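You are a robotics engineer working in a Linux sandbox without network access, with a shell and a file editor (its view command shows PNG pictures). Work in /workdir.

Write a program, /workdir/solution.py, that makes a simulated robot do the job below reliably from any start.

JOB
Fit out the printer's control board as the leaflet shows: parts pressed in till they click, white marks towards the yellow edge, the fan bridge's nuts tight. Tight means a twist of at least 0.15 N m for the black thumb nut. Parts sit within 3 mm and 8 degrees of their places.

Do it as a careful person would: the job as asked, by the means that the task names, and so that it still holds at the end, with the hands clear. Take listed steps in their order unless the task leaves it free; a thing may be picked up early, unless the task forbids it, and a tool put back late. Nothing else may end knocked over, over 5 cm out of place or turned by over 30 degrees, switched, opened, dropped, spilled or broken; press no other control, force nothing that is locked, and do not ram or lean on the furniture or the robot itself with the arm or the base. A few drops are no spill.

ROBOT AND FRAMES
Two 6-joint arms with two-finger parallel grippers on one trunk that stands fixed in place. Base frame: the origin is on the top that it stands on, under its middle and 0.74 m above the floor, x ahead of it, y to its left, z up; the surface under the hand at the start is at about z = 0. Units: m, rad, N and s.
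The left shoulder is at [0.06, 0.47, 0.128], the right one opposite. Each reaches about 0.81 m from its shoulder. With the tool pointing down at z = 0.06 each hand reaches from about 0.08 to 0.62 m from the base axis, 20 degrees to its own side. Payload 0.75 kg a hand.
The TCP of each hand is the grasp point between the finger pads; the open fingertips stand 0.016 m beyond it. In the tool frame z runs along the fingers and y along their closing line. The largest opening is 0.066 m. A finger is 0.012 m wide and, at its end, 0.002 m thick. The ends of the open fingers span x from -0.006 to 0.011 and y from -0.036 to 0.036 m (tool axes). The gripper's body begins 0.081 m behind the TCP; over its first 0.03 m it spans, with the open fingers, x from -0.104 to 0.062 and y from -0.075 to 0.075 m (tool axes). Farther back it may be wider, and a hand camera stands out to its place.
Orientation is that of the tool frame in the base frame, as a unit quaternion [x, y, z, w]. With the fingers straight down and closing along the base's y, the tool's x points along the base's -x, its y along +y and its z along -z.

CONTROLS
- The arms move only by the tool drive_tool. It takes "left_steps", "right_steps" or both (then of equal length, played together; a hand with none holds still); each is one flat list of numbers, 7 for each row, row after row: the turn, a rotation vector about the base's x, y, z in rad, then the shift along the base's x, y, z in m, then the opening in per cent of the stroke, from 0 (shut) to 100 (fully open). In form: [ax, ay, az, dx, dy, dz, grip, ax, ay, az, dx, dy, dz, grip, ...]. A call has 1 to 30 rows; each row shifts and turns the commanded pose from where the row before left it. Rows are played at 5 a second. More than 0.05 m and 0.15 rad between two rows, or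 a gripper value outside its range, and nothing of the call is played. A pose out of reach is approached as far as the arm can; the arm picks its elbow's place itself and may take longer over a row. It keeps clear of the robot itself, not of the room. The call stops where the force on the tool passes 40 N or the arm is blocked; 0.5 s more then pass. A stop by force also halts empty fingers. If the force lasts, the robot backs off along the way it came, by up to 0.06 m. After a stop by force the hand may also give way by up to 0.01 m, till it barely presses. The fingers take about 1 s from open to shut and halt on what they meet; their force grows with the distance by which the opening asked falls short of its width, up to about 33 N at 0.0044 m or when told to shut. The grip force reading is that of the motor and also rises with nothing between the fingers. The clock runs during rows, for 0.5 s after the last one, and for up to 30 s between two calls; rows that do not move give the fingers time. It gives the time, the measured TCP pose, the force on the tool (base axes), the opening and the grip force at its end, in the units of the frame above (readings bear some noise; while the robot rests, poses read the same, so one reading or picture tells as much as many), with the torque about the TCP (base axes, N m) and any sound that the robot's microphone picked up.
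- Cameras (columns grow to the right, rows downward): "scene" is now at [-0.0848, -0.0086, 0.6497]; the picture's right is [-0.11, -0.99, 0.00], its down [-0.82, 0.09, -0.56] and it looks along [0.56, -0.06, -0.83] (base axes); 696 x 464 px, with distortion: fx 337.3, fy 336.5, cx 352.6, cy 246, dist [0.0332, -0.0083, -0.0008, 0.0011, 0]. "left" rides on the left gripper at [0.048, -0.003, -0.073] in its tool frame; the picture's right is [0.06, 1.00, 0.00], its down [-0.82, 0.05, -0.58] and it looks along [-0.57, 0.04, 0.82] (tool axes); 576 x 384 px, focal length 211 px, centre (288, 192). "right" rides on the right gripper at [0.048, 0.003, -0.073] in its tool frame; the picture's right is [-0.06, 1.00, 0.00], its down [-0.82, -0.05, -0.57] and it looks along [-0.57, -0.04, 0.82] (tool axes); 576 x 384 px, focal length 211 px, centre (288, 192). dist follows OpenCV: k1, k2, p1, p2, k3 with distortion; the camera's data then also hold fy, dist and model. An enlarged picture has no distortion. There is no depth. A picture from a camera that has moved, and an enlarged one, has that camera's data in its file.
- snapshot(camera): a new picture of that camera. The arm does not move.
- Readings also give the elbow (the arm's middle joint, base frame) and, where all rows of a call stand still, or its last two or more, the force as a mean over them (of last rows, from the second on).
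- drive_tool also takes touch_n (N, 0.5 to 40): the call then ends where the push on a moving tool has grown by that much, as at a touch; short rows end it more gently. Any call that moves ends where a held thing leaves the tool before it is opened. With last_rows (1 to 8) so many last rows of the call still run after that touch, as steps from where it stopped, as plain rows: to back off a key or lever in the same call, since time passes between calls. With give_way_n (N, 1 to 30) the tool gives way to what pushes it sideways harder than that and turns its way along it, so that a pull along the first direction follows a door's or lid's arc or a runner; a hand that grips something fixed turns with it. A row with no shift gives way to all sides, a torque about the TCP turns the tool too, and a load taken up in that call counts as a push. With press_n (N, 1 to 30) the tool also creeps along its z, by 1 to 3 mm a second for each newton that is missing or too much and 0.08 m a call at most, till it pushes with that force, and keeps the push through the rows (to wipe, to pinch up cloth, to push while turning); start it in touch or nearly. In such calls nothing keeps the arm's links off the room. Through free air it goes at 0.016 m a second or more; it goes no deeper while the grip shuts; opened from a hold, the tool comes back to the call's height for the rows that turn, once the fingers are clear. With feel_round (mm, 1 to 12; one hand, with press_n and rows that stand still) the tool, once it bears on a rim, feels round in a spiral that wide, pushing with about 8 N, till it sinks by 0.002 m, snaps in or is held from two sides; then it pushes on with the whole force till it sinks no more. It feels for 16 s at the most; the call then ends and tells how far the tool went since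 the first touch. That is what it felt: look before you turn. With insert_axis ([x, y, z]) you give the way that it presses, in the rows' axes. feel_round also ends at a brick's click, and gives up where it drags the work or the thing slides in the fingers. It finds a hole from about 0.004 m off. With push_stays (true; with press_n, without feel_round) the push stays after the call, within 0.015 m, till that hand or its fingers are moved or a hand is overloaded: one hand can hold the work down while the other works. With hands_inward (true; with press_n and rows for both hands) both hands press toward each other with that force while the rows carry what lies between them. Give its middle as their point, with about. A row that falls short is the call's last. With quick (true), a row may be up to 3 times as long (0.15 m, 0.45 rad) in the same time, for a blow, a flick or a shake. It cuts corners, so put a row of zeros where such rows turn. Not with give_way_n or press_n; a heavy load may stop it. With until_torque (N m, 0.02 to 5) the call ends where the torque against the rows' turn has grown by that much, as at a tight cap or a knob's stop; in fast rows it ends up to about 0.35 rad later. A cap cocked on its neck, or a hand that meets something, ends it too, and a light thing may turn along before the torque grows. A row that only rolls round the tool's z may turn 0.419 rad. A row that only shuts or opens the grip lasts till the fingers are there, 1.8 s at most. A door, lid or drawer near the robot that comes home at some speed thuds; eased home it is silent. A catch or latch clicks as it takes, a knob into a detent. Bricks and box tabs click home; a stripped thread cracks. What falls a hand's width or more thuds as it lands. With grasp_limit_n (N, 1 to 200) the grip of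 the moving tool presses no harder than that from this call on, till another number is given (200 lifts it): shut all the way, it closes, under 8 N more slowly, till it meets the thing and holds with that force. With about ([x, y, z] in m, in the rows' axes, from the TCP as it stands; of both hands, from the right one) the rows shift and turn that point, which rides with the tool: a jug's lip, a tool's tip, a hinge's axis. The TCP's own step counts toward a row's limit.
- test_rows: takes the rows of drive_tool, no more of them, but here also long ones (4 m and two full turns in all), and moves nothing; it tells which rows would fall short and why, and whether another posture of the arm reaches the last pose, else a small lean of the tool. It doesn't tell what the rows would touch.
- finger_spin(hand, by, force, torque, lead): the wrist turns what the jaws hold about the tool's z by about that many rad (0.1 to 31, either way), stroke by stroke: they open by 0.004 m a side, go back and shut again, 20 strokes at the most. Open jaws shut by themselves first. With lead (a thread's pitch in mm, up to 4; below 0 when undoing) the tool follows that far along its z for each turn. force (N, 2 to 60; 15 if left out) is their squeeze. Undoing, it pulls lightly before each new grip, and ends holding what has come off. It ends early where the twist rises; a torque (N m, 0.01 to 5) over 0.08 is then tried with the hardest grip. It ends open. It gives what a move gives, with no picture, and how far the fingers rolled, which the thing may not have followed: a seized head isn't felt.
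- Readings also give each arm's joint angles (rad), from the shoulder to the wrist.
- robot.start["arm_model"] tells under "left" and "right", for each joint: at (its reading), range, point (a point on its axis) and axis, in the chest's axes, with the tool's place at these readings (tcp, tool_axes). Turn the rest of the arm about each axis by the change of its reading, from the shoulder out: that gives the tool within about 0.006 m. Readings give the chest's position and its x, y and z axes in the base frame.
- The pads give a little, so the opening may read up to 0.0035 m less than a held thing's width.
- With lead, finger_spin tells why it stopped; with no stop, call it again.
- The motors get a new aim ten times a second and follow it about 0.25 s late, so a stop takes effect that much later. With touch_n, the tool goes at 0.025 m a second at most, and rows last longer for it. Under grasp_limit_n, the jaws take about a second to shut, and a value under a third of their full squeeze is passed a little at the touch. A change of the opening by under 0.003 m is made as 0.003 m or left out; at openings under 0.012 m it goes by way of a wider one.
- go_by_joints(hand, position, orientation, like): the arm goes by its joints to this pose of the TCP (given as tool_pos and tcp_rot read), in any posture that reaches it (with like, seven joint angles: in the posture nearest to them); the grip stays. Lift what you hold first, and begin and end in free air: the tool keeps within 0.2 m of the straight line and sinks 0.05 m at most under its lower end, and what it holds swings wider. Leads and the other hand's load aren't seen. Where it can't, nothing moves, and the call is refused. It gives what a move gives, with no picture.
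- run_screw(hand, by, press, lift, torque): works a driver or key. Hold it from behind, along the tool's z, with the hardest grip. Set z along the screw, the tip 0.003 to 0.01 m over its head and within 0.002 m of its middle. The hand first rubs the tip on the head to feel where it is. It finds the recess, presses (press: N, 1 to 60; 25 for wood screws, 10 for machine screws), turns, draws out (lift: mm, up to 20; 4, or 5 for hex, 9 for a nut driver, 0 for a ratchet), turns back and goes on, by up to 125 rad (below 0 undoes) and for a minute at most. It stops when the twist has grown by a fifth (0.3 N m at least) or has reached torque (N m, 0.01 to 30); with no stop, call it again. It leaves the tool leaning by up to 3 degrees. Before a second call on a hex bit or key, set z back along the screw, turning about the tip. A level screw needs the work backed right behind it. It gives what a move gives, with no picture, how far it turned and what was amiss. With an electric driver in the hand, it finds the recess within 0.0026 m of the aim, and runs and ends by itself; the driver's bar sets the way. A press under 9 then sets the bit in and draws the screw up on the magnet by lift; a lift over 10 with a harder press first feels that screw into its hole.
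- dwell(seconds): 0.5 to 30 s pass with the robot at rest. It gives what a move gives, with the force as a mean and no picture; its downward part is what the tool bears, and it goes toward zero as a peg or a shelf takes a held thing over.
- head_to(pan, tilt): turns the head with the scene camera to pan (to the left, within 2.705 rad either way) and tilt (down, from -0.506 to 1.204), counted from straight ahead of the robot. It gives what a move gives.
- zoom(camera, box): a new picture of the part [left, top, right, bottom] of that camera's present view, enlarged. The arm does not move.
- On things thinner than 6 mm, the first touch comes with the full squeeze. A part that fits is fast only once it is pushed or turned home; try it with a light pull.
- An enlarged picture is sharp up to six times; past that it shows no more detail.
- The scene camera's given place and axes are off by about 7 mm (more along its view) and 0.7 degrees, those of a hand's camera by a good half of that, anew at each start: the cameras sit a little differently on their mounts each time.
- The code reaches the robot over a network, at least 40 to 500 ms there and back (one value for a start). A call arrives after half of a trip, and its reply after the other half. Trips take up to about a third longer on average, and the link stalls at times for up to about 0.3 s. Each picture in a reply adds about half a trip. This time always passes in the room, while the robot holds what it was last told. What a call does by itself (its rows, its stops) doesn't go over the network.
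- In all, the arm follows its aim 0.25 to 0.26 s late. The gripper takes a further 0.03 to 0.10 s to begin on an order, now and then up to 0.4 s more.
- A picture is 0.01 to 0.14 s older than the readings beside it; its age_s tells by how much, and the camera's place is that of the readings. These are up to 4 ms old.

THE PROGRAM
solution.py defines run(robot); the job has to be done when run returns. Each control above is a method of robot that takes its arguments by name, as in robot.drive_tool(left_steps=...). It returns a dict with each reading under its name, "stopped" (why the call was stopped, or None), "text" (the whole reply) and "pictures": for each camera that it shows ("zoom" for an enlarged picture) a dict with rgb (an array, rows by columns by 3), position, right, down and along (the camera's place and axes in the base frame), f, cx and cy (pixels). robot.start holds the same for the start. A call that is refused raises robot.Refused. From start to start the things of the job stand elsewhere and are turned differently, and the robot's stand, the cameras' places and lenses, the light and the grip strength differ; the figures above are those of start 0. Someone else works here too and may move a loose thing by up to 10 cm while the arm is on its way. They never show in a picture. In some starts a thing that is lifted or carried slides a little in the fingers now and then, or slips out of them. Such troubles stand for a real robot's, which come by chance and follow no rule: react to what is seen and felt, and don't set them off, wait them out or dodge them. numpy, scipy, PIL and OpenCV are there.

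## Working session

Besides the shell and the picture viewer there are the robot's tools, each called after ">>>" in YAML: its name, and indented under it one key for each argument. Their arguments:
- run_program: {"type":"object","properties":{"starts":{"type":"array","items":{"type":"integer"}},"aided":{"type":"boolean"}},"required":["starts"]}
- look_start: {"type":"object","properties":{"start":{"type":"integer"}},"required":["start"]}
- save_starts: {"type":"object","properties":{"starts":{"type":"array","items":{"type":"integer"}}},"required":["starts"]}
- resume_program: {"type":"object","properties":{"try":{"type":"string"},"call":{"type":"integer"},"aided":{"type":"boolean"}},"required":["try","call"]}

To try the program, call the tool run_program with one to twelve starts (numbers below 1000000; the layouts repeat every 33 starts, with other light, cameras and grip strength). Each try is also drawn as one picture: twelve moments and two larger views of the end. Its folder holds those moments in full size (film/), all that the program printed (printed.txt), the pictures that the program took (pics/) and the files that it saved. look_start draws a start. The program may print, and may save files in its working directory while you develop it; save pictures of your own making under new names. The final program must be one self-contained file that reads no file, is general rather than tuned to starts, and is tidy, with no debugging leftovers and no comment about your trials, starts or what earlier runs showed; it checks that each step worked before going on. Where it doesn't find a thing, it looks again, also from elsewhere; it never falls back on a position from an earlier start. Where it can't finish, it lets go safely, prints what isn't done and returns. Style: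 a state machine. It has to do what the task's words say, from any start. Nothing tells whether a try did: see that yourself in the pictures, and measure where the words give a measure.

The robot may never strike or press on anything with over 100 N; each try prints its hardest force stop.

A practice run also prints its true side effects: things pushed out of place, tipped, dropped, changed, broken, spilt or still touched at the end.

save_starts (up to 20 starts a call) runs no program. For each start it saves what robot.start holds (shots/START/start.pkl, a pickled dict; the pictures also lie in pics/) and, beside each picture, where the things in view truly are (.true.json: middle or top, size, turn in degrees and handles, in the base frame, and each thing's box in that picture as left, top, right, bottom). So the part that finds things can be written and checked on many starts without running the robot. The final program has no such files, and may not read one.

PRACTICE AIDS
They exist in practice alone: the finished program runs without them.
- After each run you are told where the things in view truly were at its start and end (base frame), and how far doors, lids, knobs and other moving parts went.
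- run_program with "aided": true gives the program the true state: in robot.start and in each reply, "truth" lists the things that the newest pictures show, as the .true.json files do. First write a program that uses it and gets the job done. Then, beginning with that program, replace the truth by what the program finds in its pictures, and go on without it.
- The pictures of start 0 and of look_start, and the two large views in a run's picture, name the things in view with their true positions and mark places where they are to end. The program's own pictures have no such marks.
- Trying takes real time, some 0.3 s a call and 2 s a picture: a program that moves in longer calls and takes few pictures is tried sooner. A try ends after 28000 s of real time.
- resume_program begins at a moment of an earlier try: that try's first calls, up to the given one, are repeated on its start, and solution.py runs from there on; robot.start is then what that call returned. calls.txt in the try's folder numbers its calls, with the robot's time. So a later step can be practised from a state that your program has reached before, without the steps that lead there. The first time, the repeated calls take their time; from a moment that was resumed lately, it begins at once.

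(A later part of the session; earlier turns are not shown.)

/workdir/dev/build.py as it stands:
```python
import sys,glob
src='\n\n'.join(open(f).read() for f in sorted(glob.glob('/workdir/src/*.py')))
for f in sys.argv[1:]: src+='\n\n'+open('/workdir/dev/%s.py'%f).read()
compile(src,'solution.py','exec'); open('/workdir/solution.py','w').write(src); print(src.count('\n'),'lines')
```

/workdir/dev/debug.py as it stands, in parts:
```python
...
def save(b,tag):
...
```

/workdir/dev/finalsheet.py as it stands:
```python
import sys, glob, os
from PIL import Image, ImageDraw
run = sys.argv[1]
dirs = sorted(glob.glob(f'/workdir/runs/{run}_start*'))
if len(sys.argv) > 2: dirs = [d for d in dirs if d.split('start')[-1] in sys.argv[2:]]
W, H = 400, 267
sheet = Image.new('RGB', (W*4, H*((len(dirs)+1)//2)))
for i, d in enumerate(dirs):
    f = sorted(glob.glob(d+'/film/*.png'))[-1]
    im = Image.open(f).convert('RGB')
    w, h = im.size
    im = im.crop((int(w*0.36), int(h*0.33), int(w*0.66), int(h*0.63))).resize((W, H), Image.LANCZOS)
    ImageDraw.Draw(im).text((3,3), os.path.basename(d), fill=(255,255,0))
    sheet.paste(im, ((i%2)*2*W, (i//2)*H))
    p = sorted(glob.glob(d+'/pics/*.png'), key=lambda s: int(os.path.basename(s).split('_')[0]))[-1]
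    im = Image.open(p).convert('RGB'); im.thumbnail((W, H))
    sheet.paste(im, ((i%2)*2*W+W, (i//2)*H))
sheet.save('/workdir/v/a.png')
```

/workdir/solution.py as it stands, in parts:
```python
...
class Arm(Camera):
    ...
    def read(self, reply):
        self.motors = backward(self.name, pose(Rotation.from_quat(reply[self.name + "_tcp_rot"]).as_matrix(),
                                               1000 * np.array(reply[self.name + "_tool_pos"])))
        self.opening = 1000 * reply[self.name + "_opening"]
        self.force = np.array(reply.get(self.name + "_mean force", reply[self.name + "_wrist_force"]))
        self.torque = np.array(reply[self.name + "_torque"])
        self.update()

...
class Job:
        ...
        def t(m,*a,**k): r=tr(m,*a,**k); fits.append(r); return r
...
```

```bash
cd /workdir; grep -E "examine|flat|locate|STATE|TROUBLE|first grasp|END|watch" runs/049_start213/log.txt | cut -c1-190 | head -70
```

```text
[2615 #2] STATE calibrate thumb nut cpu 1
[2702 #51] STATE begin_part thumb nut cpu 9
[2702 #51] STATE find thumb nut cpu 9
[2714 #61]  examine Spot(colour='black', at=array([411.9 ,  85.19,  10.  ]), area=1042.0)
[2722 #64]   locate thumb nut e 0.41 c 1.00 seen 11 score 8 [394.61  78.25  21.14] tilt 36
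[2722 #64]   flat thumb nut e 0.24 c 1.00 seen 92 score 22 [414.39  80.03  14.18] [ 0.99 -0.07 -0.14]
[2727 #67]   locate thumb nut e 0.23 c 1.00 seen 91 score 142 [406.81 106.41  47.66] tilt 93
[2727 #67]   flat thumb nut e 0.31 c 1.00 seen 55 score 76 [412.    82.78  19.72] [0.99 0.03 0.15]
[2727 #67]  examine Spot(colour='black', at=array([409.91, -86.01,  10.  ]), area=411.0)
[2738 #71]   locate thumb nut e 0.20 c 1.00 seen 103 score 7 [406.08 -97.27  35.4 ] tilt 110
[2738 #71]   flat thumb nut e 0.22 c 1.00 seen 108 score 29 [407.11 -87.33  20.27] [-0.99  0.04  0.15]
[2742 #74]   locate thumb nut e 0.17 c 1.00 seen 83 score 4 [403.74 -92.56  24.08] tilt 90
[2742 #74]   flat thumb nut e 0.24 c 1.00 seen 103 score 31 [407.71 -76.57  23.3 ] [-0.99  0.04  0.15]
[2742 #74]  examine Spot(colour='black', at=array([ 310.16, -323.86,   10.  ]), area=93.0)
[2751 #77]   locate thumb nut e 0.20 c 0.66 seen 109 score 17 [ 302.6  -328.03   17.5 ] tilt 54
[2751 #77]  examine Spot(colour='black', at=array([367.69,  79.48,  71.  ]), area=349.0)
[2759 #81]   locate thumb nut e 0.31 c 0.99 seen 69 score 188 [368.35  89.44  76.04] tilt 126
[2765 #84]   locate thumb nut e 0.00 c 0.00 seen 0 score 0 [378.02  53.49  69.64] tilt 114
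[2774 #87]  examine Spot(colour='black', at=array([363.06, -15.53,  71.  ]), area=335.0)
[2778 #90]   locate thumb nut e 0.00 c 0.00 seen 0 score 0 [374.64 -12.32  71.28] tilt 108
[2782 #93]   locate thumb nut e 0.44 c 0.97 seen 101 score 220 [354.46 -17.6   84.98] tilt 54
[2789 #96]   locate thumb nut e 0.24 c 1.00 seen 61 score 57 [363.83 -16.37  79.55] tilt 116
[2794 #99]   locate thumb nut e 0.00 c 0.00 seen 0 score 0 [357.3  -28.62  71.52] tilt 137
[2794 #99]  examine Spot(colour='black', at=array([364.67,  13.17,  71.  ]), area=275.0)
[2804 #103]   locate thumb nut e 0.00 c 0.00 seen 0 score 0 [378.43   7.5   70.27] tilt 53
[2809 #106]   locate thumb nut e 0.37 c 0.97 seen 114 score 194 [360.72  12.81  77.72] tilt 125
[2809 #106]  examine Spot(colour='black', at=array([366.29,  47.29,  71.  ]), area=270.0)
[2813 #109]   locate thumb nut e 0.35 c 1.00 seen 68 score 109 [366.8   50.45  73.86] tilt 113
[2817 #112]   locate thumb nut e 0.00 c 0.00 seen 0 score 0 [363.11  13.26  72.11] tilt 43
[2820 #114]  examine Spot(colour='black', at=array([-56.5, 230.5,  10. ]), area=112.0)
[2830 #118]   locate thumb nut e 0.34 c 0.97 seen 106 score 113 [-75.99 253.98  10.35] tilt 48
[2835 #121]   locate thumb nut e 0.26 c 0.99 seen 103 score -27 [-71.54 237.79   4.27] tilt 124
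[2835 #121]  examine Spot(colour='black', at=array([368.54, -82.4 ,  71.  ]), area=114.0)
[2848 #126]   locate thumb nut e 0.27 c 0.99 seen 106 score 250 [345.89 -69.97 100.26] tilt 58
[2853 #129]   locate thumb nut e 0.00 c 0.00 seen 0 score 0 [364.38 -99.54  71.51] tilt 142
[2856 #131]  examine Spot(colour='black', at=array([-55.67, -53.39,  10.  ]), area=250.0)
[2863 #134]   locate thumb nut e 0.24 c 0.98 seen 106 score -44 [-71.71 -70.07  12.88] tilt 80
[2874 #138]   locate thumb nut e 0.14 c 0.97 seen 97 score -34 [-36.75 -33.66  12.19] tilt 128
[2884 #141]  examine Spot(colour='black', at=array([260.94, -74.02,  10.  ]), area=359.0)
[2890 #144]   locate thumb nut e 0.37 c 1.00 seen 94 score 243 [246.58 -73.07  55.08] tilt 98
[2890 #144]   flat thumb nut e 0.47 c 1.00 seen 145 score 305 [262.23 -74.64  17.29] [0.96 0.29 0.02]
[2895 #147]   locate thumb nut e 0.34 c 1.00 seen 139 score 137 [256.66 -75.34  27.44] tilt 77
[2895 #147]   flat thumb nut e 0.46 c 1.00 seen 140 score 281 [261.59 -74.89  18.56] [ 0.96  0.29 -0.05]
[2902 #150]   locate thumb nut e 0.22 c 0.99 seen 160 score 230 [246.98 -95.46  48.68] tilt 140
[2902 #150] STATE pick thumb nut cpu 38
[2902 #150]  first grasp right z [-0.7  -0.51  0.5 ] y [-0.59  0.81  0.  ] tip [-4.33 -3.15  3.2 ] w 23.8 c 1.23 lean 29 slant 0
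[2909 #153]   watch right thumb nut OK e 0.51 c 0.91 seen 105 sure 30  turned 0.4 side 0.7 depth -0.3 (raw +0.0 0.5deg) sd 1.1
[2918 #159] STATE inspect thumb nut cpu 39
[2918 #160]   watch right thumb nut OK e 0.59 c 0.89 seen 99 sure 112  turned 4.4 side 0.1 depth -0.1 (raw -1.0 0.3deg) sd 0.9
[2918 #160] STATE hand_over thumb nut cpu 40
[2940 #166]   watch right thumb nut OK e 0.46 c 0.98 seen 85 sure 209  turned 0.2 side 0.1 depth -0.1 (raw +0.5 3.0deg) sd 0.9
[2940 #167]   watch left thumb nut OK e 0.63 c 0.98 seen 168 sure 209  turned 1.3 side 0.1 depth -0.6 (raw -1.3 0.2deg) sd 0.6
[2949 #173] STATE inspect thumb nut cpu 41
[2949 #174]   watch left thumb nut OK e 0.58 c 0.97 seen 184 sure 170  turned 1.2 side 0.2 depth -0.1 (raw -1.2 1.4deg) sd 0.8
[2949 #174] STATE start_nut thumb nut cpu 41
[2968 #179]   watch left thumb nut OK e 0.57 c 1.00 seen 187 sure 170  turned 0.2 side 0.0 depth -0.1 (raw -0.4 1.0deg) sd 0.8
[2979 #189]   watch left thumb nut OK e 0.58 c 0.99 seen 189 sure 170  turned 0.5 side 0.2 depth -0.1 (raw -0.4 0.8deg) sd 0.8
[2986 #191]   watch left thumb nut OK e 0.47 c 0.96 seen 190 sure 170  turned 0.4 side 0.3 depth 0.0 (raw -0.6 0.8deg) sd 0.8
[2986 #191] STATE screw thumb nut cpu 43
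[2995 #197]   watch left thumb nut OK e 0.64 c 0.98 seen 188 sure inf  turned 2.8 side 0.7 depth -1.1 (raw -0.7 0.5deg) sd 0.8
[3006 #204] STATE screw thumb nut cpu 43
[3014 #210]   watch left thumb nut OK e 0.69 c 0.98 seen 186 sure inf  turned 1.8 side 1.0 depth -0.7 (raw -0.2 0.2deg) sd 0.8
[3027 #218] STATE screw thumb nut cpu 43
[3035 #224]   watch left thumb nut OK e 0.67 c 0.97 seen 187 sure inf  turned 3.1 side 0.9 depth -0.7 (raw -0.2 0.3deg) sd 0.8
[3047 #231] STATE screw thumb nut cpu 44
[3055 #237]   watch left thumb nut OK e 0.67 c 0.99 seen 194 sure inf  turned 3.2 side 1.1 depth -0.5 (raw -0.1 0.4deg) sd 0.8
[3065 #243] STATE screw thumb nut cpu 44
[3074 #249]   watch left thumb nut OK e 0.66 c 0.98 seen 187 sure inf  turned 1.4 side 0.5 depth 0.2 (raw +0.2 0.1deg) sd 0.8
[3082 #253] STATE screw thumb nut cpu 44
[3090 #259]   watch left thumb nut OK e 0.68 c 1.00 seen 199 sure inf  turned 2.5 side 0.3 depth 0.2 (raw +0.2 0.2deg) sd 0.8
```

```bash
cd /workdir && python3 dev/build.py && cp solution.py bak/solution_050.py && rm -rf bak/src_050 && cp -r src bak/src_050 && python3 - <<'EOF'
import ast,re,collections
s=open('/workdir/solution.py').read(); t=ast.parse(s)
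names=collections.Counter(re.findall(r'[A-Za-z_]\w*',s))
defs=[n.name for n in ast.walk(t) if isinstance(n,(ast.FunctionDef,ast.ClassDef))]+[x.id for n in t.body if isinstance(n,ast.Assign) for tt in n.targets for x in ast.walk(tt) if isinstance(x,ast.Name)]
print('used once:',[d for d in defs if names[d]<2])
print('words:',re.findall(r'(?i)\b(?:debug|truth|pickle|open\(|TODO:|trial|earlier run|start \d)\w*',s))
print('longest line',max(map(len,s.split('\n'))))
EOF
head -40 solution.py; grep -n "def identify" -A38 src/75_finder.py
```

```text
3086 lines
used once: ['__post_init__', '__getitem__', '__len__']
words: ['todo:']
longest line 148
"""Fits out the printer's control board as its leaflet shows.

Every part is found in the pictures by matching a solid model of it, picked up as it lies, passed
from hand to hand till it is held from its top, steered over its socket by the hand's camera and
pressed home. Lengths are in mm, angles in rad; a pose is a 4 x 4 matrix.
"""
import contextlib
import functools
import itertools
import os
import re
from dataclasses import dataclass, field

os.environ.setdefault("OPENBLAS_NUM_THREADS", "1")

import cv2
import numpy as np
from scipy.spatial import ConvexHull
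from scipy.spatial.transform import Rotation

cv2.setNumThreads(1)
RANDOM = np.random.default_rng(0)
X, Y, Z = np.eye(3)
DEG = np.pi / 180


# ---------------------------------------------------------------------------------------------
# Geometry
# ---------------------------------------------------------------------------------------------

def turn(vector):
    """Rotation matrix of a rotation vector."""
    return cv2.Rodrigues(np.asarray(vector, float))[0]


def turn_vector(R):
    """Rotation vector of a rotation matrix."""
    return Rotation.from_matrix(R).as_rotvec()


99:    def identify(self, arm, kinds, at, guesses):
100-        """The part of one of these kinds that the hand's camera shows near a point, if any, and its fit."""
101-        bench, size = self.bench, max(kind.shape.radius for kind in kinds)
102-        picture = arm.close_up(around(at, size + 18))
103-        near, area = patch_near(picture, kinds[0].colour, carry(inverse(arm.pose), at), size + 18)
104-        if area < 10:
105-            return None, None
106-        near = self.on_bench(picture, near, at[2])
107-        picture = arm.close_up(around(carry(arm.pose, near), size + 2))
108-        hidden = bench.covers(arm, kinds)
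109-        fits = [(kind, locate(picture, kind, near, hidden)) for kind in kinds]
110-        fits += [(guess.kind, Matcher(picture, guess.kind.shape, near, hidden).track(inverse(arm.pose) @ guess.pose, doubt(0.08, 3)))
111-                 for guess in guesses]
112-        fits = [(kind, fit) for kind, fit in fits if fit.good and self.could_lie(kind, arm, fit)]
113-        in_shade = SUPPLY.distance(carry(inverse(bench.board) @ arm.pose, near)) < 35 and at[2] < BOARD_HEIGHT - 10
114-        if not fits and in_shade and kinds[0].colour == "black" and area > 600:
115-            fits = [(kind, locate_flat(picture, kind, near, hidden)) for kind in kinds]
116-            fits = [(kind, fit) for kind, fit in fits if fit.edges > (0.38 if kind is NUT else 0.6) and fit.colour > 0.95
117-                    and fit.score > 200 and self.could_lie(kind, arm, fit)]
118-        if not fits:
119-            return None, None
120-        kind, fit = max(fits, key=lambda pair: pair[1].score)
121-        return sighted(kind, arm, fit), fit
122-
123-    def could_lie(self, kind, arm, fit):
124-        """Whether a fit shows enough of a part, resting on something, and not one that is fitted already."""
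125-        place = arm.pose @ fit.pose
126-        middle = carry(place, kind.shape.middle)
127-        return (fit.score > 60 and fit.seen > 2.5 * kind.shape.radius and -12 < self.bench.afloat(kind, place) < 8
128-                and all(shape.distance(carry(inverse(T), middle)) > 1 for shape, T in self.bench.mounted()))
129-
130-    def on_bench(self, picture, near, height):
131-        """Moves a point along its line of sight to the height at which a part's middle would be there."""
132-        at = on_plane(picture, picture.project(near), height)
133-        if height < 30:
134-            at = on_plane(picture, picture.project(near), 18 if self.bench.on_mat(at) else 10)
135-        return carry(inverse(picture.camera), at)
136-
137-    def note(self, part):
```

>>> run_program:
  starts: [216,217,218,219,220,221,222,223]

```text
start 216: the program ran to its end; ended at 2038 s after 1315 calls; force stops 0; side effects: none; picture: runs/050_start216/film.png
truly, at the start (base frame, m): fan bridge middle [0.435, 0.245, 0.016], turned -90.0 degrees; blue driver module middle [0.324, 0.298, 0.016], turned 73.0 degrees; blue driver module middle [0.293, 0.158, 0.016], turned -135.0 degrees; gold driver module middle [0.342, 0.251, 0.016], turned 66.0 degrees; gold driver module middle [0.508, 0.267, 0.011], turned -29.0 degrees; red driver module middle [0.376, 0.363, 0.016], turned -45.0 degrees; processor module middle [0.316, 0.353, 0.015], turned -88.0 degrees; wireless module middle [0.516, 0.224, 0.007], turned -110.0 degrees; plug-in relay middle [0.125, 0.328, 0.008], turned -9.0 degrees; plug-in relay middle [0.201, 0.194, 0.016], turned -177.0 degrees; red fuse middle [0.324, -0.169, 0.011], turned -179.0 degrees; blue fuse middle [0.167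, -0.128, 0.003], turned -103.0 degrees; yellow fuse middle [0.212, -0.424, 0.003], turned -175.0 degrees; green terminal block middle [0.206, -0.194, 0.015], turned -126.0 degrees; green terminal block middle [0.203, -0.354, 0.015], turned 133.0 degrees; orange terminal block middle [0.092, -0.181, 0.007], turned -11.0 degrees
truly, at the end (base frame, m): fan bridge middle [0.377, 0.004, 0.103], turned 92.0 degrees; blue driver module middle [0.375, 0.035, 0.076], turned -88.0 degrees; gold driver module middle [0.377, 0.003, 0.076], turned -87.0 degrees; gold driver module middle [0.378, -0.029, 0.076], turned -88.0 degrees; red driver module middle [0.379, -0.061, 0.076], turned -88.0 degrees; processor module middle [0.331, 0.05, 0.072], turned -88.0 degrees; wireless module middle [0.333, -0.002, 0.071], turned -88.0 degrees; plug-in relay middle [0.334, -0.043, 0.08], turned -88.0 degrees; plug-in relay middle [0.336, -0.08, 0.08], turned 92.0 degrees; red fuse middle [0.285, 0.089, 0.074], turned -88.0 degrees; blue fuse middle [0.286, 0.067, 0.074], turned -88.0 degrees; yellow fuse middle [0.287, 0.046, 0.074], turned 92.0 degrees; green terminal block middle [0.289, -0.013, 0.075], turned -88.0 degrees; green terminal block middle [0.288, 0.016, 0.075], turned -88.0 degrees; orange terminal block middle [0.292, -0.084, 0.075], turned -87.0 degrees; orange terminal block middle [0.291, -0.047, 0.075], turned -88.0 degrees
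hand_over: the wireless module is not as it was
check: the stick does not sit home
pick: the stick is not where it was
pick: the thumb nut is not as it was
put_down: the thumb nut had to be set down

start 217: the program ran to its end; ended at 2168 s after 1278 calls; force stops 0; side effects: none; picture: runs/050_start217/film.png
truly, at the start (base frame, m): fan bridge middle [0.46, 0.231, 0.016], turned 103.0 degrees; blue driver module middle [0.387, 0.312, 0.016], turned 55.0 degrees; blue driver module middle [0.386, 0.19, 0.016], turned -55.0 degrees; gold driver module middle [0.337, 0.186, 0.016], turned -17.0 degrees; gold driver module middle [0.305, 0.228, 0.016], turned -140.0 degrees; red driver module middle [0.328, 0.082, 0.016], turned -7.0 degrees; processor module middle [0.341, 0.338, 0.009], turned -33.0 degrees; wireless module middle [0.353, 0.135, 0.015], turned 42.0 degrees; plug-in relay middle [0.26, 0.364, 0.008], turned 98.0 degrees; plug-in relay middle [0.19, 0.232, 0.015], turned -81.0 degrees; red fuse middle [0.305, -0.458, 0.003], turned -87.0 degrees; blue fuse middle [0.283, -0.423, 0.008], turned -90.0 degrees; yellow fuse middle [0.25, -0.322, 0.011], turned -61.0 degrees; green terminal block middle [0.201, -0.348, 0.015], turned -61.0 degrees; green terminal block middle [0.329, -0.349, 0.015], turned 50.0 degrees; orange terminal block middle [0.17, -0.25, 0.007], turned 105.0 degrees
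truly, at the end (base frame, m): fan bridge middle [0.375, -0.046, 0.103], turned -89.0 degrees; processor module middle [0.331, 0.001, 0.071], turned -89.0 degrees; wireless module middle [0.332, -0.05, 0.071], turned -89.0 degrees; plug-in relay middle [0.332, -0.128, 0.08], turned 90.0 degrees; plug-in relay middle [0.332, -0.091, 0.08], turned -90.0 degrees; red fuse middle [0.286, 0.043, 0.074], turned -89.0 degrees; blue fuse middle [0.287, 0.021, 0.074], turned -88.0 degrees; yellow fuse middle [0.287, -0.001, 0.074], turned -90.0 degrees; green terminal block middle [0.288, -0.06, 0.075], turned -90.0 degrees; green terminal block middle [0.287, -0.031, 0.075], turned -89.0 degrees; orange terminal block middle [0.288, -0.131, 0.075], turned -89.0 degrees; orange terminal block middle [0.288, -0.094, 0.075], turned -89.0 degrees; firmware dongle middle [0.33, 0.045, 0.084], turned 89.0 degrees; black thumb nut middle [0.374, 0.049, 0.108], turned 18.0 degrees; black thumb nut middle [0.377, -0.141, 0.108], turned -96.0 degrees; yellow cloth middle [0.31, -0.681, 0.021], its own corners [[0.252, -0.745, 0.001], [0.227, -0.678, 0.001], [0.382, -0.69, 0.001], [0.358, -0.795, 0.002]], 24% lying open
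pick: the blue fuse was missed
pick: the blue fuse was missed
put_down: the thumb nut had to be set down

start 218: the program ran to its end; ended at 2816 s after 1978 calls; force stops 1, the hardest at 40 N; side effects: none; picture: runs/050_start218/film.png
truly, at the start (base frame, m): fan bridge middle [0.435, 0.145, 0.016], turned -90.0 degrees; blue driver module middle [0.33, 0.283, 0.011], turned 74.0 degrees; blue driver module middle [0.36, 0.185, 0.02], turned -90.0 degrees; gold driver module middle [0.366, 0.031, 0.016], turned -97.0 degrees; gold driver module middle [0.33, 0.101, 0.016], turned 127.0 degrees; red driver module middle [0.493, 0.149, 0.012], turned -12.0 degrees; processor module middle [0.3, 0.205, 0.015], turned -90.0 degrees; wireless module middle [0.389, 0.131, 0.015], turned -92.0 degrees; plug-in relay middle [0.099, 0.304, 0.008], turned 47.0 degrees; plug-in relay middle [0.2, 0.176, 0.016], turned 135.0 degrees; red fuse middle [0.21, -0.284, 0.011], turned -86.0 degrees; blue fuse middle [0.366, -0.236, 0.011], turned 129.0 degrees; yellow fuse middle [0.262, -0.232, 0.011], turned -120.0 degrees; green terminal block middle [0.297, -0.468, 0.015], turned 87.0 degrees; green terminal block middle [0.194, -0.483, 0.007], turned 2.0 degrees; orange terminal block middle [0.19, -0.4, 0.013], turned -56.0 degrees
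truly, at the end (base frame, m): fan bridge middle [0.379, -0.095, 0.104], turned -91.0 degrees; processor module middle [0.335, -0.048, 0.071], turned -90.0 degrees; wireless module middle [0.335, -0.099, 0.071], turned -90.0 degrees; plug-in relay middle [0.335, -0.177, 0.08], turned 90.0 degrees; plug-in relay middle [0.335, -0.14, 0.08], turned -90.0 degrees; red fuse middle [0.291, -0.006, 0.074], turned -91.0 degrees; blue fuse middle [0.291, -0.028, 0.074], turned 89.0 degrees; yellow fuse middle [0.291, -0.05, 0.074], turned -91.0 degrees; green terminal block middle [0.291, -0.08, 0.075], turned -90.0 degrees; green terminal block middle [0.291, -0.109, 0.075], turned -90.0 degrees; orange terminal block middle [0.291, -0.143, 0.075], turned -90.0 degrees; orange terminal block middle [0.291, -0.18, 0.075], turned -90.0 degrees; firmware dongle middle [0.336, -0.004, 0.084], turned 90.0 degrees; black thumb nut middle [0.379, -0.191, 0.108], turned -58.0 degrees; black thumb nut middle [0.379, -0.001, 0.108], turned 25.0 degrees; yellow cloth middle [0.309, -0.731, 0.021], its own corners [[0.252, -0.795, 0.001], [0.227, -0.728, 0.001], [0.382, -0.74, 0.001], [0.358, -0.845, 0.002]], 24% lying open
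insert: a pose is out of reach
check: the wireless module does not sit home
insert: the relay does not go in
check: the relay does not sit home
insert: the relay does not go in
insert: the relay does not go in
put_down: the relay had to be set down
pick: the green terminal block was missed
put_down: the thumb nut had to be set down
screw: the fingers missed the nut

start 219: the program ran to its end; ended at 2130 s after 1233 calls; force stops 0; side effects: none; picture: runs/050_start219/film.png
truly, at the start (base frame, m): fan bridge middle [0.449, 0.33, 0.016], turned -87.0 degrees; blue driver module middle [0.377, 0.368, 0.016], turned -10.0 degrees; blue driver module middle [0.335, 0.306, 0.016], turned 174.0 degrees; gold driver module middle [0.294, 0.167, 0.016], turned 33.0 degrees; gold driver module middle [0.327, 0.187, 0.016], turned -170.0 degrees; red driver module middle [0.374, 0.223, 0.016], turned -14.0 degrees; processor module middle [0.33, 0.352, 0.015], turned 140.0 degrees; wireless module middle [0.32, 0.24, 0.015], turned -161.0 degrees; plug-in relay middle [0.211, 0.419, 0.008], turned 109.0 degrees; plug-in relay middle [0.142, 0.147, 0.008], turned 161.0 degrees; red fuse middle [0.347, -0.238, 0.011], turned 150.0 degrees; blue fuse middle [0.221, -0.273, 0.011], turned 149.0 degrees; yellow fuse middle [0.343, -0.348, 0.011], turned -66.0 degrees; green terminal block middle [0.123, -0.14, 0.007], turned 32.0 degrees; green terminal block middle [0.283, -0.344, 0.015], turned 155.0 degrees; orange terminal block middle [0.291, -0.179, 0.015], turned 160.0 degrees
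truly, at the end (base frame, m): fan bridge middle [0.379, 0.001, 0.103], turned 91.0 degrees; processor module middle [0.334, 0.048, 0.071], turned -89.0 degrees; wireless module middle [0.335, -0.003, 0.071], turned -89.0 degrees; plug-in relay middle [0.335, -0.044, 0.08], turned 91.0 degrees; plug-in relay middle [0.336, -0.081, 0.08], turned -89.0 degrees; red fuse middle [0.289, 0.089, 0.074], turned 90.0 degrees; blue fuse middle [0.289, 0.067, 0.074], turned -89.0 degrees; yellow fuse middle [0.29, 0.045, 0.074], turned 90.0 degrees; green terminal block middle [0.291, -0.014, 0.075], turned -89.0 degrees; green terminal block middle [0.291, 0.015, 0.075], turned -89.0 degrees; orange terminal block middle [0.292, -0.085, 0.075], turned -89.0 degrees; orange terminal block middle [0.291, -0.048, 0.075], turned -89.0 degrees; firmware dongle middle [0.333, 0.092, 0.084], turned 91.0 degrees; black thumb nut middle [0.378, 0.095, 0.108], turned -94.0 degrees; black thumb nut middle [0.38, -0.095, 0.108], turned -37.0 degrees; yellow cloth middle [0.309, -0.631, 0.021], its own corners [[0.252, -0.695, 0.001], [0.227, -0.628, 0.001], [0.382, -0.64, 0.001], [0.358, -0.745, 0.002]], 24% lying open

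start 220: the program ran to its end; ended at 2541 s after 1333 calls; force stops 0; side effects: none; picture: runs/050_start220/film.png
truly, at the start (base frame, m): fan bridge middle [0.435, 0.195, 0.016], turned -90.0 degrees; blue driver module middle [0.34, 0.326, 0.013], turned 88.0 degrees; blue driver module middle [0.383, 0.225, 0.016], turned 91.0 degrees; gold driver module middle [0.378, 0.271, 0.016], turned 52.0 degrees; gold driver module middle [0.36, 0.145, 0.02], turned -90.0 degrees; red driver module middle [0.36, 0.1, 0.02], turned -90.0 degrees; processor module middle [0.312, 0.232, 0.015], turned 132.0 degrees; wireless module middle [0.3, 0.175, 0.015], turned -90.0 degrees; plug-in relay middle [0.216, 0.356, 0.008], turned -87.0 degrees; plug-in relay middle [0.279, 0.101, 0.016], turned -143.0 degrees; red fuse middle [0.203, -0.392, 0.011], turned -112.0 degrees; blue fuse middle [0.275, -0.235, 0.011], turned -116.0 degrees; yellow fuse middle [0.203, -0.205, 0.011], turned 124.0 degrees; green terminal block middle [0.182, -0.454, 0.007], turned -58.0 degrees; green terminal block middle [0.107, -0.343, 0.007], turned 43.0 degrees; orange terminal block middle [0.055, -0.225, 0.007], turned -33.0 degrees
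truly, at the end (base frame, m): fan bridge middle [0.384, -0.049, 0.103], turned 89.0 degrees; blue driver module middle [0.384, -0.017, 0.076], turned -91.0 degrees; red driver module middle [0.383, -0.113, 0.076], turned -90.0 degrees; processor module middle [0.341, 0.0, 0.071], turned -91.0 degrees; wireless module middle [0.34, -0.051, 0.071], turned -91.0 degrees; plug-in relay middle [0.339, -0.093, 0.08], turned -91.0 degrees; plug-in relay middle [0.339, -0.13, 0.08], turned -91.0 degrees; red fuse middle [0.297, 0.042, 0.074], turned 89.0 degrees; blue fuse middle [0.297, 0.02, 0.074], turned 89.0 degrees; yellow fuse middle [0.297, -0.002, 0.074], turned -91.0 degrees; green terminal block middle [0.296, -0.061, 0.075], turned -92.0 degrees; green terminal block middle [0.296, -0.032, 0.075], turned -91.0 degrees; orange terminal block middle [0.295, -0.132, 0.075], turned -91.0 degrees; orange terminal block middle [0.295, -0.095, 0.075], turned -90.0 degrees; firmware dongle middle [0.341, 0.043, 0.084], turned 89.0 degrees; black thumb nut middle [0.385, 0.046, 0.108], turned 103.0 degrees
insert: a pose is out of reach
put_down: the gold driver had to be set down
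insert: a pose is out of reach
put_down: the thumb nut had to be set down

start 221: the program ran to its end; ended at 2163 s after 1283 calls; force stops 0; side effects: none; picture: runs/050_start221/film.png
truly, at the start (base frame, m): fan bridge middle [0.435, 0.145, 0.016], turned -90.0 degrees; blue driver module middle [0.297, 0.182, 0.016], turned -11.0 degrees; blue driver module middle [0.309, 0.286, 0.008], turned 143.0 degrees; gold driver module middle [0.341, 0.165, 0.016], turned -15.0 degrees; gold driver module middle [0.497, 0.138, 0.008], turned 170.0 degrees; red driver module middle [0.347, 0.061, 0.016], turned -175.0 degrees; processor module middle [0.361, 0.28, 0.012], turned 121.0 degrees; wireless module middle [0.524, 0.225, 0.007], turned 8.0 degrees; plug-in relay middle [0.189, 0.238, 0.015], turned -96.0 degrees; plug-in relay middle [0.107, 0.027, 0.008], turned -157.0 degrees; red fuse middle [0.365, -0.45, 0.011], turned -12.0 degrees; blue fuse middle [0.274, -0.327, 0.011], turned 133.0 degrees; yellow fuse middle [0.337, -0.302, 0.011], turned 55.0 degrees; green terminal block middle [0.06, -0.234, 0.007], turned 11.0 degrees; green terminal block middle [0.139, -0.287, 0.007], turned -180.0 degrees; orange terminal block middle [0.316, -0.226, 0.015], turned -96.0 degrees
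truly, at the end (base frame, m): fan bridge middle [0.377, -0.098, 0.103], turned -89.0 degrees; blue driver module middle [0.377, -0.035, 0.076], turned -89.0 degrees; gold driver module middle [0.378, -0.131, 0.075], turned -89.0 degrees; red driver module middle [0.378, -0.163, 0.076], turned -90.0 degrees; processor module middle [0.333, -0.051, 0.071], turned -89.0 degrees; wireless module middle [0.333, -0.103, 0.072], turned -89.0 degrees; plug-in relay middle [0.334, -0.144, 0.08], turned 90.0 degrees; plug-in relay middle [0.334, -0.181, 0.08], turned -89.0 degrees; red fuse middle [0.288, -0.01, 0.074], turned -89.0 degrees; blue fuse middle [0.289, -0.032, 0.074], turned 91.0 degrees; yellow fuse middle [0.289, -0.054, 0.074], turned 90.0 degrees; green terminal block middle [0.289, -0.084, 0.075], turned -89.0 degrees; green terminal block middle [0.29, -0.113, 0.075], turned -90.0 degrees; orange terminal block middle [0.29, -0.184, 0.075], turned -89.0 degrees; orange terminal block middle [0.29, -0.147, 0.075], turned -90.0 degrees; firmware dongle middle [0.332, -0.008, 0.084], turned 91.0 degrees

start 222: the program ran to its end; ended at 2862 s after 1466 calls; force stops 0; side effects: none; picture: runs/050_start222/film.png
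truly, at the start (base frame, m): fan bridge middle [0.435, 0.145, 0.016], turned -90.0 degrees; blue driver module middle [0.297, 0.062, 0.016], turned -159.0 degrees; blue driver module middle [0.388, 0.23, 0.016], turned 38.0 degrees; gold driver module middle [0.358, 0.291, 0.011], turned 124.0 degrees; gold driver module middle [0.346, 0.104, 0.016], turned -156.0 degrees; red driver module middle [0.328, 0.279, 0.011], turned 90.0 degrees; processor module middle [0.353, 0.16, 0.015], turned 175.0 degrees; wireless module middle [0.3, 0.125, 0.015], turned -90.0 degrees; plug-in relay middle [0.087, 0.286, 0.008], turned -156.0 degrees; plug-in relay middle [0.12, 0.035, 0.008], turned 103.0 degrees; red fuse middle [0.344, -0.271, 0.011], turned -123.0 degrees; blue fuse middle [0.063, -0.281, 0.003], turned -2.0 degrees; yellow fuse middle [0.343, -0.303, 0.011], turned -136.0 degrees; green terminal block middle [0.278, -0.343, 0.015], turned -76.0 degrees; green terminal block middle [0.275, -0.293, 0.015], turned -157.0 degrees; orange terminal block middle [0.214, -0.385, 0.015], turned -117.0 degrees
truly, at the end (base frame, m): fan bridge middle [0.378, -0.098, 0.103], turned -90.0 degrees; blue driver module middle [0.378, -0.067, 0.076], turned -90.0 degrees; blue driver module middle [0.378, -0.035, 0.076], turned -90.0 degrees; gold driver module middle [0.379, -0.131, 0.075], turned -90.0 degrees; gold driver module middle [0.379, -0.099, 0.075], turned -90.0 degrees; red driver module middle [0.379, -0.163, 0.076], turned -90.0 degrees; processor module middle [0.334, -0.051, 0.072], turned -90.0 degrees; wireless module middle [0.335, -0.102, 0.071], turned -90.0 degrees; plug-in relay middle [0.335, -0.143, 0.08], turned -89.0 degrees; plug-in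 relay middle [0.335, -0.18, 0.08], turned -90.0 degrees; red fuse middle [0.29, -0.009, 0.074], turned 90.0 degrees; blue fuse middle [0.29, -0.031, 0.074], turned -89.0 degrees; yellow fuse middle [0.291, -0.053, 0.074], turned -90.0 degrees; green terminal block middle [0.291, -0.083, 0.075], turned -90.0 degrees; green terminal block middle [0.291, -0.112, 0.075], turned -89.0 degrees; orange terminal block middle [0.291, -0.146, 0.075], turned -89.0 degrees
inspect: the green terminal block has slipped out

start 223: the program ran to its end; ended at 2414 s after 1463 calls; force stops 0; side effects: none; picture: runs/050_start223/film.png
truly, at the start (base frame, m): fan bridge middle [0.435, 0.095, 0.016], turned -90.0 degrees; blue driver module middle [0.374, 0.074, 0.016], turned -167.0 degrees; blue driver module middle [0.36, 0.135, 0.02], turned -90.0 degrees; gold driver module middle [0.319, 0.074, 0.016], turned 139.0 degrees; gold driver module middle [0.338, 0.239, 0.009], turned 96.0 degrees; red driver module middle [0.36, 0.0, 0.02], turned -90.0 degrees; processor module middle [0.497, 0.108, 0.007], turned 95.0 degrees; wireless module middle [0.323, 0.032, 0.015], turned -175.0 degrees; plug-in relay middle [0.222, 0.223, 0.016], turned 11.0 degrees; plug-in relay middle [0.216, 0.087, 0.016], turned 42.0 degrees; red fuse middle [0.214, -0.452, 0.011], turned 131.0 degrees; blue fuse middle [0.225, -0.515, 0.011], turned -86.0 degrees; yellow fuse middle [0.31, -0.589, 0.003], turned -58.0 degrees; green terminal block middle [0.206, -0.348, 0.015], turned -87.0 degrees; green terminal block middle [0.205, -0.573, 0.007], turned -154.0 degrees; orange terminal block middle [0.364, -0.511, 0.015], turned -45.0 degrees
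truly, at the end (base frame, m): fan bridge middle [0.375, -0.15, 0.103], turned -88.0 degrees; blue driver module middle [0.373, -0.086, 0.076], turned -88.0 degrees; gold driver module middle [0.375, -0.15, 0.075], turned -88.0 degrees; gold driver module middle [0.376, -0.182, 0.075], turned -88.0 degrees; red driver module middle [0.377, -0.214, 0.076], turned -88.0 degrees; processor module middle [0.329, -0.104, 0.071], turned -88.0 degrees; wireless module middle [0.331, -0.154, 0.071], turned -88.0 degrees; plug-in relay middle [0.334, -0.232, 0.08], turned 92.0 degrees; plug-in relay middle [0.332, -0.195, 0.08], turned -89.0 degrees; red fuse middle [0.283, -0.063, 0.074], turned -88.0 degrees; blue fuse middle [0.284, -0.085, 0.074], turned -89.0 degrees; yellow fuse middle [0.286, -0.107, 0.074], turned -88.0 degrees; green terminal block middle [0.287, -0.137, 0.075], turned -88.0 degrees; green terminal block middle [0.288, -0.166, 0.075], turned -88.0 degrees; orange terminal block middle [0.29, -0.237, 0.075], turned -88.0 degrees; orange terminal block middle [0.289, -0.2, 0.075], turned -88.0 degrees
pick: the blue driver is not where it was
put_down: the processor had to be set down
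put_down: the fan bridge had to be set down
lay_bridge: stopped in row 1 (right hand): the held thing left the tool; the commanded pose is now the measured one
inspect: the fan bridge has slipped out
```

```bash
cd /tmp && cat > /workdir/dev/endsheet.py <<'EOF'
import sys, glob, os, json
import numpy as np
from PIL import Image, ImageDraw
run = sys.argv[1]
dirs = sorted(glob.glob(f'/workdir/runs/{run}_start*'))
if len(sys.argv) > 2: dirs = [d for d in dirs if d.split('start')[-1] in sys.argv[2:]]
W, H = 400, 330
sheet = Image.new('RGB', (W*4, H*((len(dirs)+3)//4)))
for i, d in enumerate(dirs):
    f = sorted(glob.glob(d+'/film/*.png'))[-1]
    im = Image.open(f).convert('RGB'); a = np.array(im).astype(float); w, h = im.size
    y = (a[..., 0] > 1.9*a[..., 2]) & (a[..., 1] > 1.7*a[..., 2]) & (a[..., 0] > 110) & (a[..., 0] < 1.25*a[..., 1])
    y[:, :int(w*.3)] = 0; y[:, int(w*.72):] = 0; y[:int(h*.33)] = 0; y[int(h*.65):] = 0
    v, u = np.nonzero(y); cu, cv = np.median(u), np.median(v); s = w*0.105
    im = im.crop((int(cu-s), int(cv-1.35*s), int(cu+s), int(cv+0.3*s))).resize((W, H), Image.LANCZOS)
    ImageDraw.Draw(im).text((3,3), os.path.basename(d), fill=(255,0,0))
    sheet.paste(im, ((i%4)*W, (i//4)*H))
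sheet.save('/workdir/v/b.png')
EOF
python3 /workdir/dev/endsheet.py 050; python3 /workdir/dev/finalsheet.py 050
```

```text
(no output)
```

View /workdir/v/b.png

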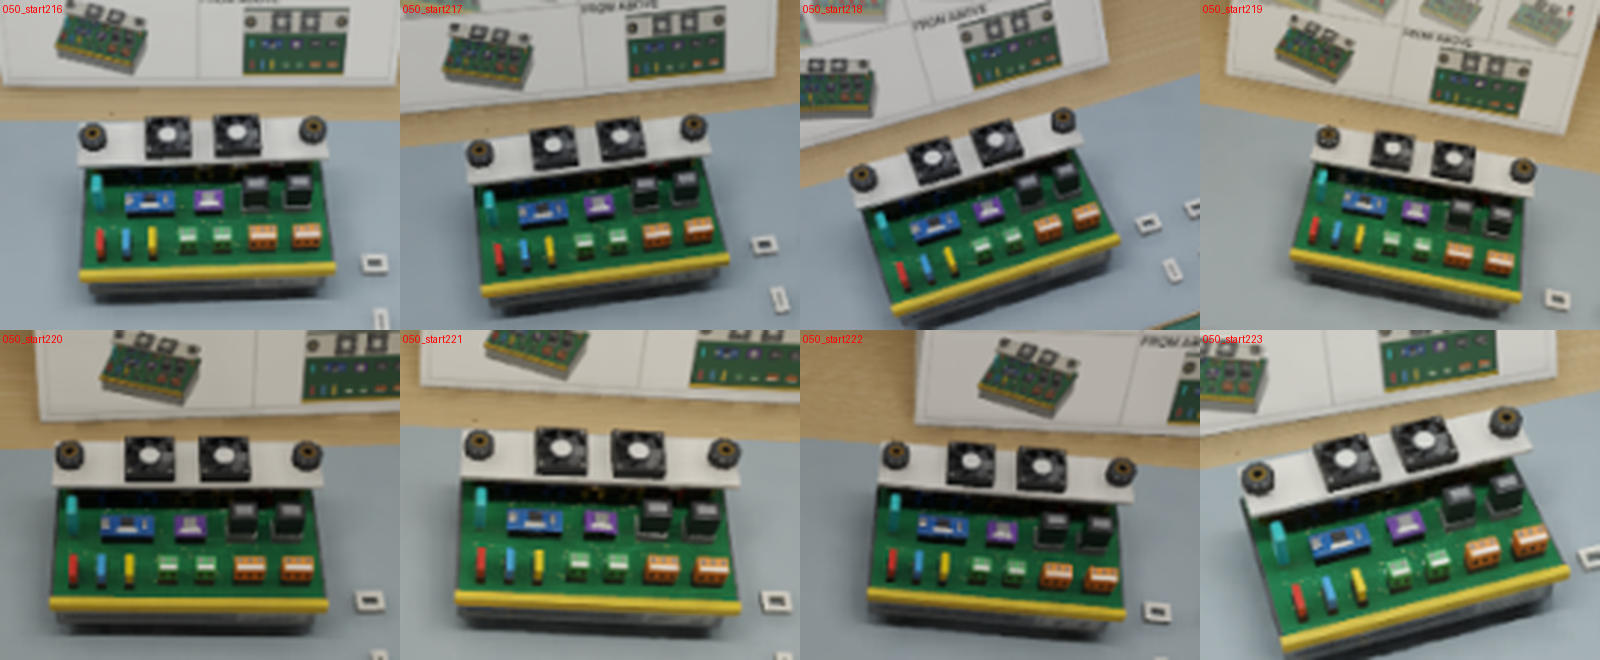

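View /workdir/v/a.png

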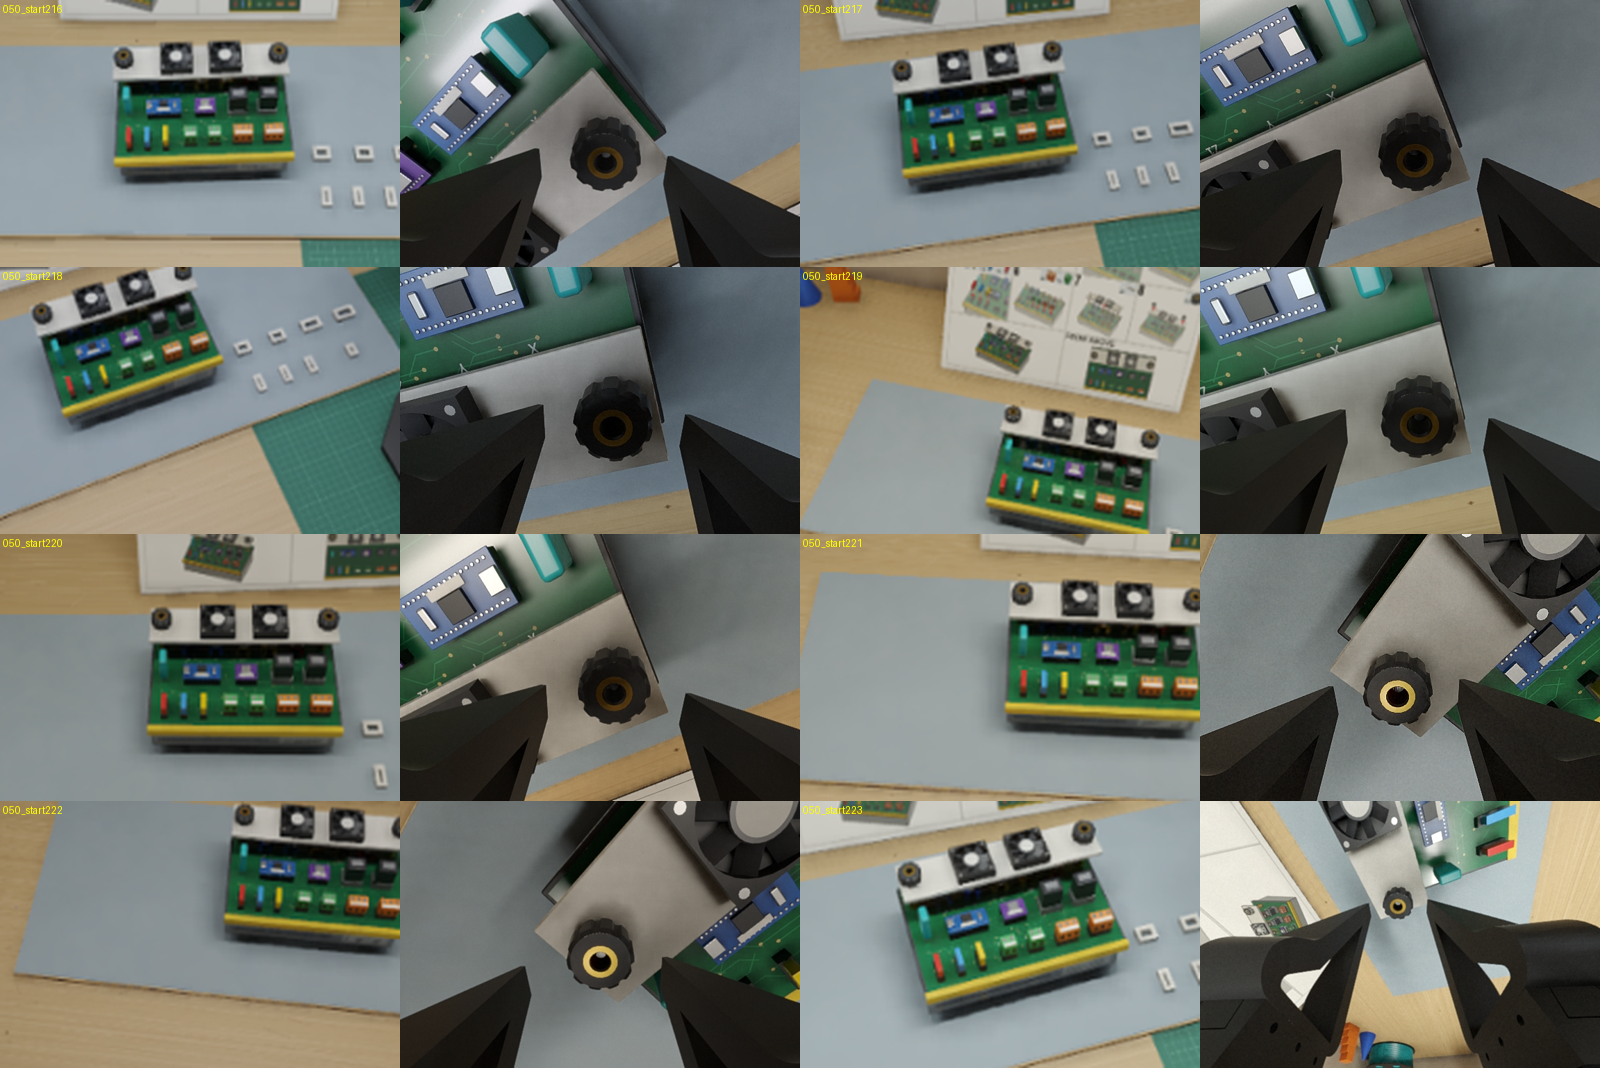

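```bash
cd /tmp && cat /workdir/dev/driversheet.py; python3 /workdir/dev/driversheet.py 050 216,377,4,2 217,375,-46,1 218,379,-95,0 219,379,1,1 220,384,-49,-1 221,377,-98,1 222,378,-98,0 223,375,-150,2
```

```text
import sys, glob, os, json
import numpy as np
from PIL import Image, ImageDraw
run = sys.argv[1]
rows = [a.split(',') for a in sys.argv[2:]]   # start,x,y,yaw of the bridge
W, H = 300, 200
sheet = Image.new('RGB', (W*5, H*len(rows)))
for i, (s, x, y, yaw) in enumerate(rows):
    d = f'/workdir/runs/{run}_start{s}'
    mid, a = np.array([float(x), float(y)]), np.radians(float(yaw))
    seats = [mid + k*np.array([-np.sin(a), np.cos(a)]) for k in (0.064, 0.032, 0, -0.032, -0.064)]
    proc = mid + 0.048*np.array([-np.sin(a), np.cos(a)]) - 0.044*np.array([np.cos(a), np.sin(a)])
    fs = sorted(glob.glob(d+'/pics/*zoom.json'), key=lambda s: int(os.path.basename(s).split('_')[0]))
    hits = []
    for f in fs:
        c = json.load(open(f)); im = Image.open(f[:-4]+'png'); w, h = im.size
        p = np.array(c['position'])
        r = np.array(c['along']) + np.array(c['right'])*(w/2-c['cx'])/c['f'] + np.array(c['down'])*(h/2-c['cy'])/c['f']
        if r[2] > -0.1: continue
        t = (0.072-p[2])/r[2]
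        if not 0 < t*np.linalg.norm(r) < 0.17: continue
        q = (p + t*r)[:2]
        hits.append((f, q))
    n = [int(os.path.basename(f).split('_')[0]) for f, q in hits]
    # successive runs of pictures near the driver row
    groups, last = [], -99
    for (f, q), k in zip(hits, n):
        dist = [np.linalg.norm(q-s_) for s_ in seats]
        if min(dist) < 0.03:
            if k-last > 22: groups.append([])
            groups[-1].append(f); last = k
    groups = [g for g in groups if len(g) >= 2][:12]
    print(s, [(os.path.basename(g[0])[:4], os.path.basename(g[-1])[:4]) for g in groups])
    json.dump([g[-1] for g in groups], open(f'/tmp/g_{s}.json', 'w'))
    for j, g in enumerate(groups[:5]):
        im = Image.open(g[-1][:-4]+'png').convert('RGB'); im.thumbnail((W, H))
        ImageDraw.Draw(im).text((3,3), s+' '+os.path.basename(g[-1])[:4], fill=(255,255,0))
        sheet.paste(im, (j*W, i*H))
sheet.save('/workdir/v/a.png')
216 []
217 []
218 []
219 []
220 []
221 []
222 []
223 []
```

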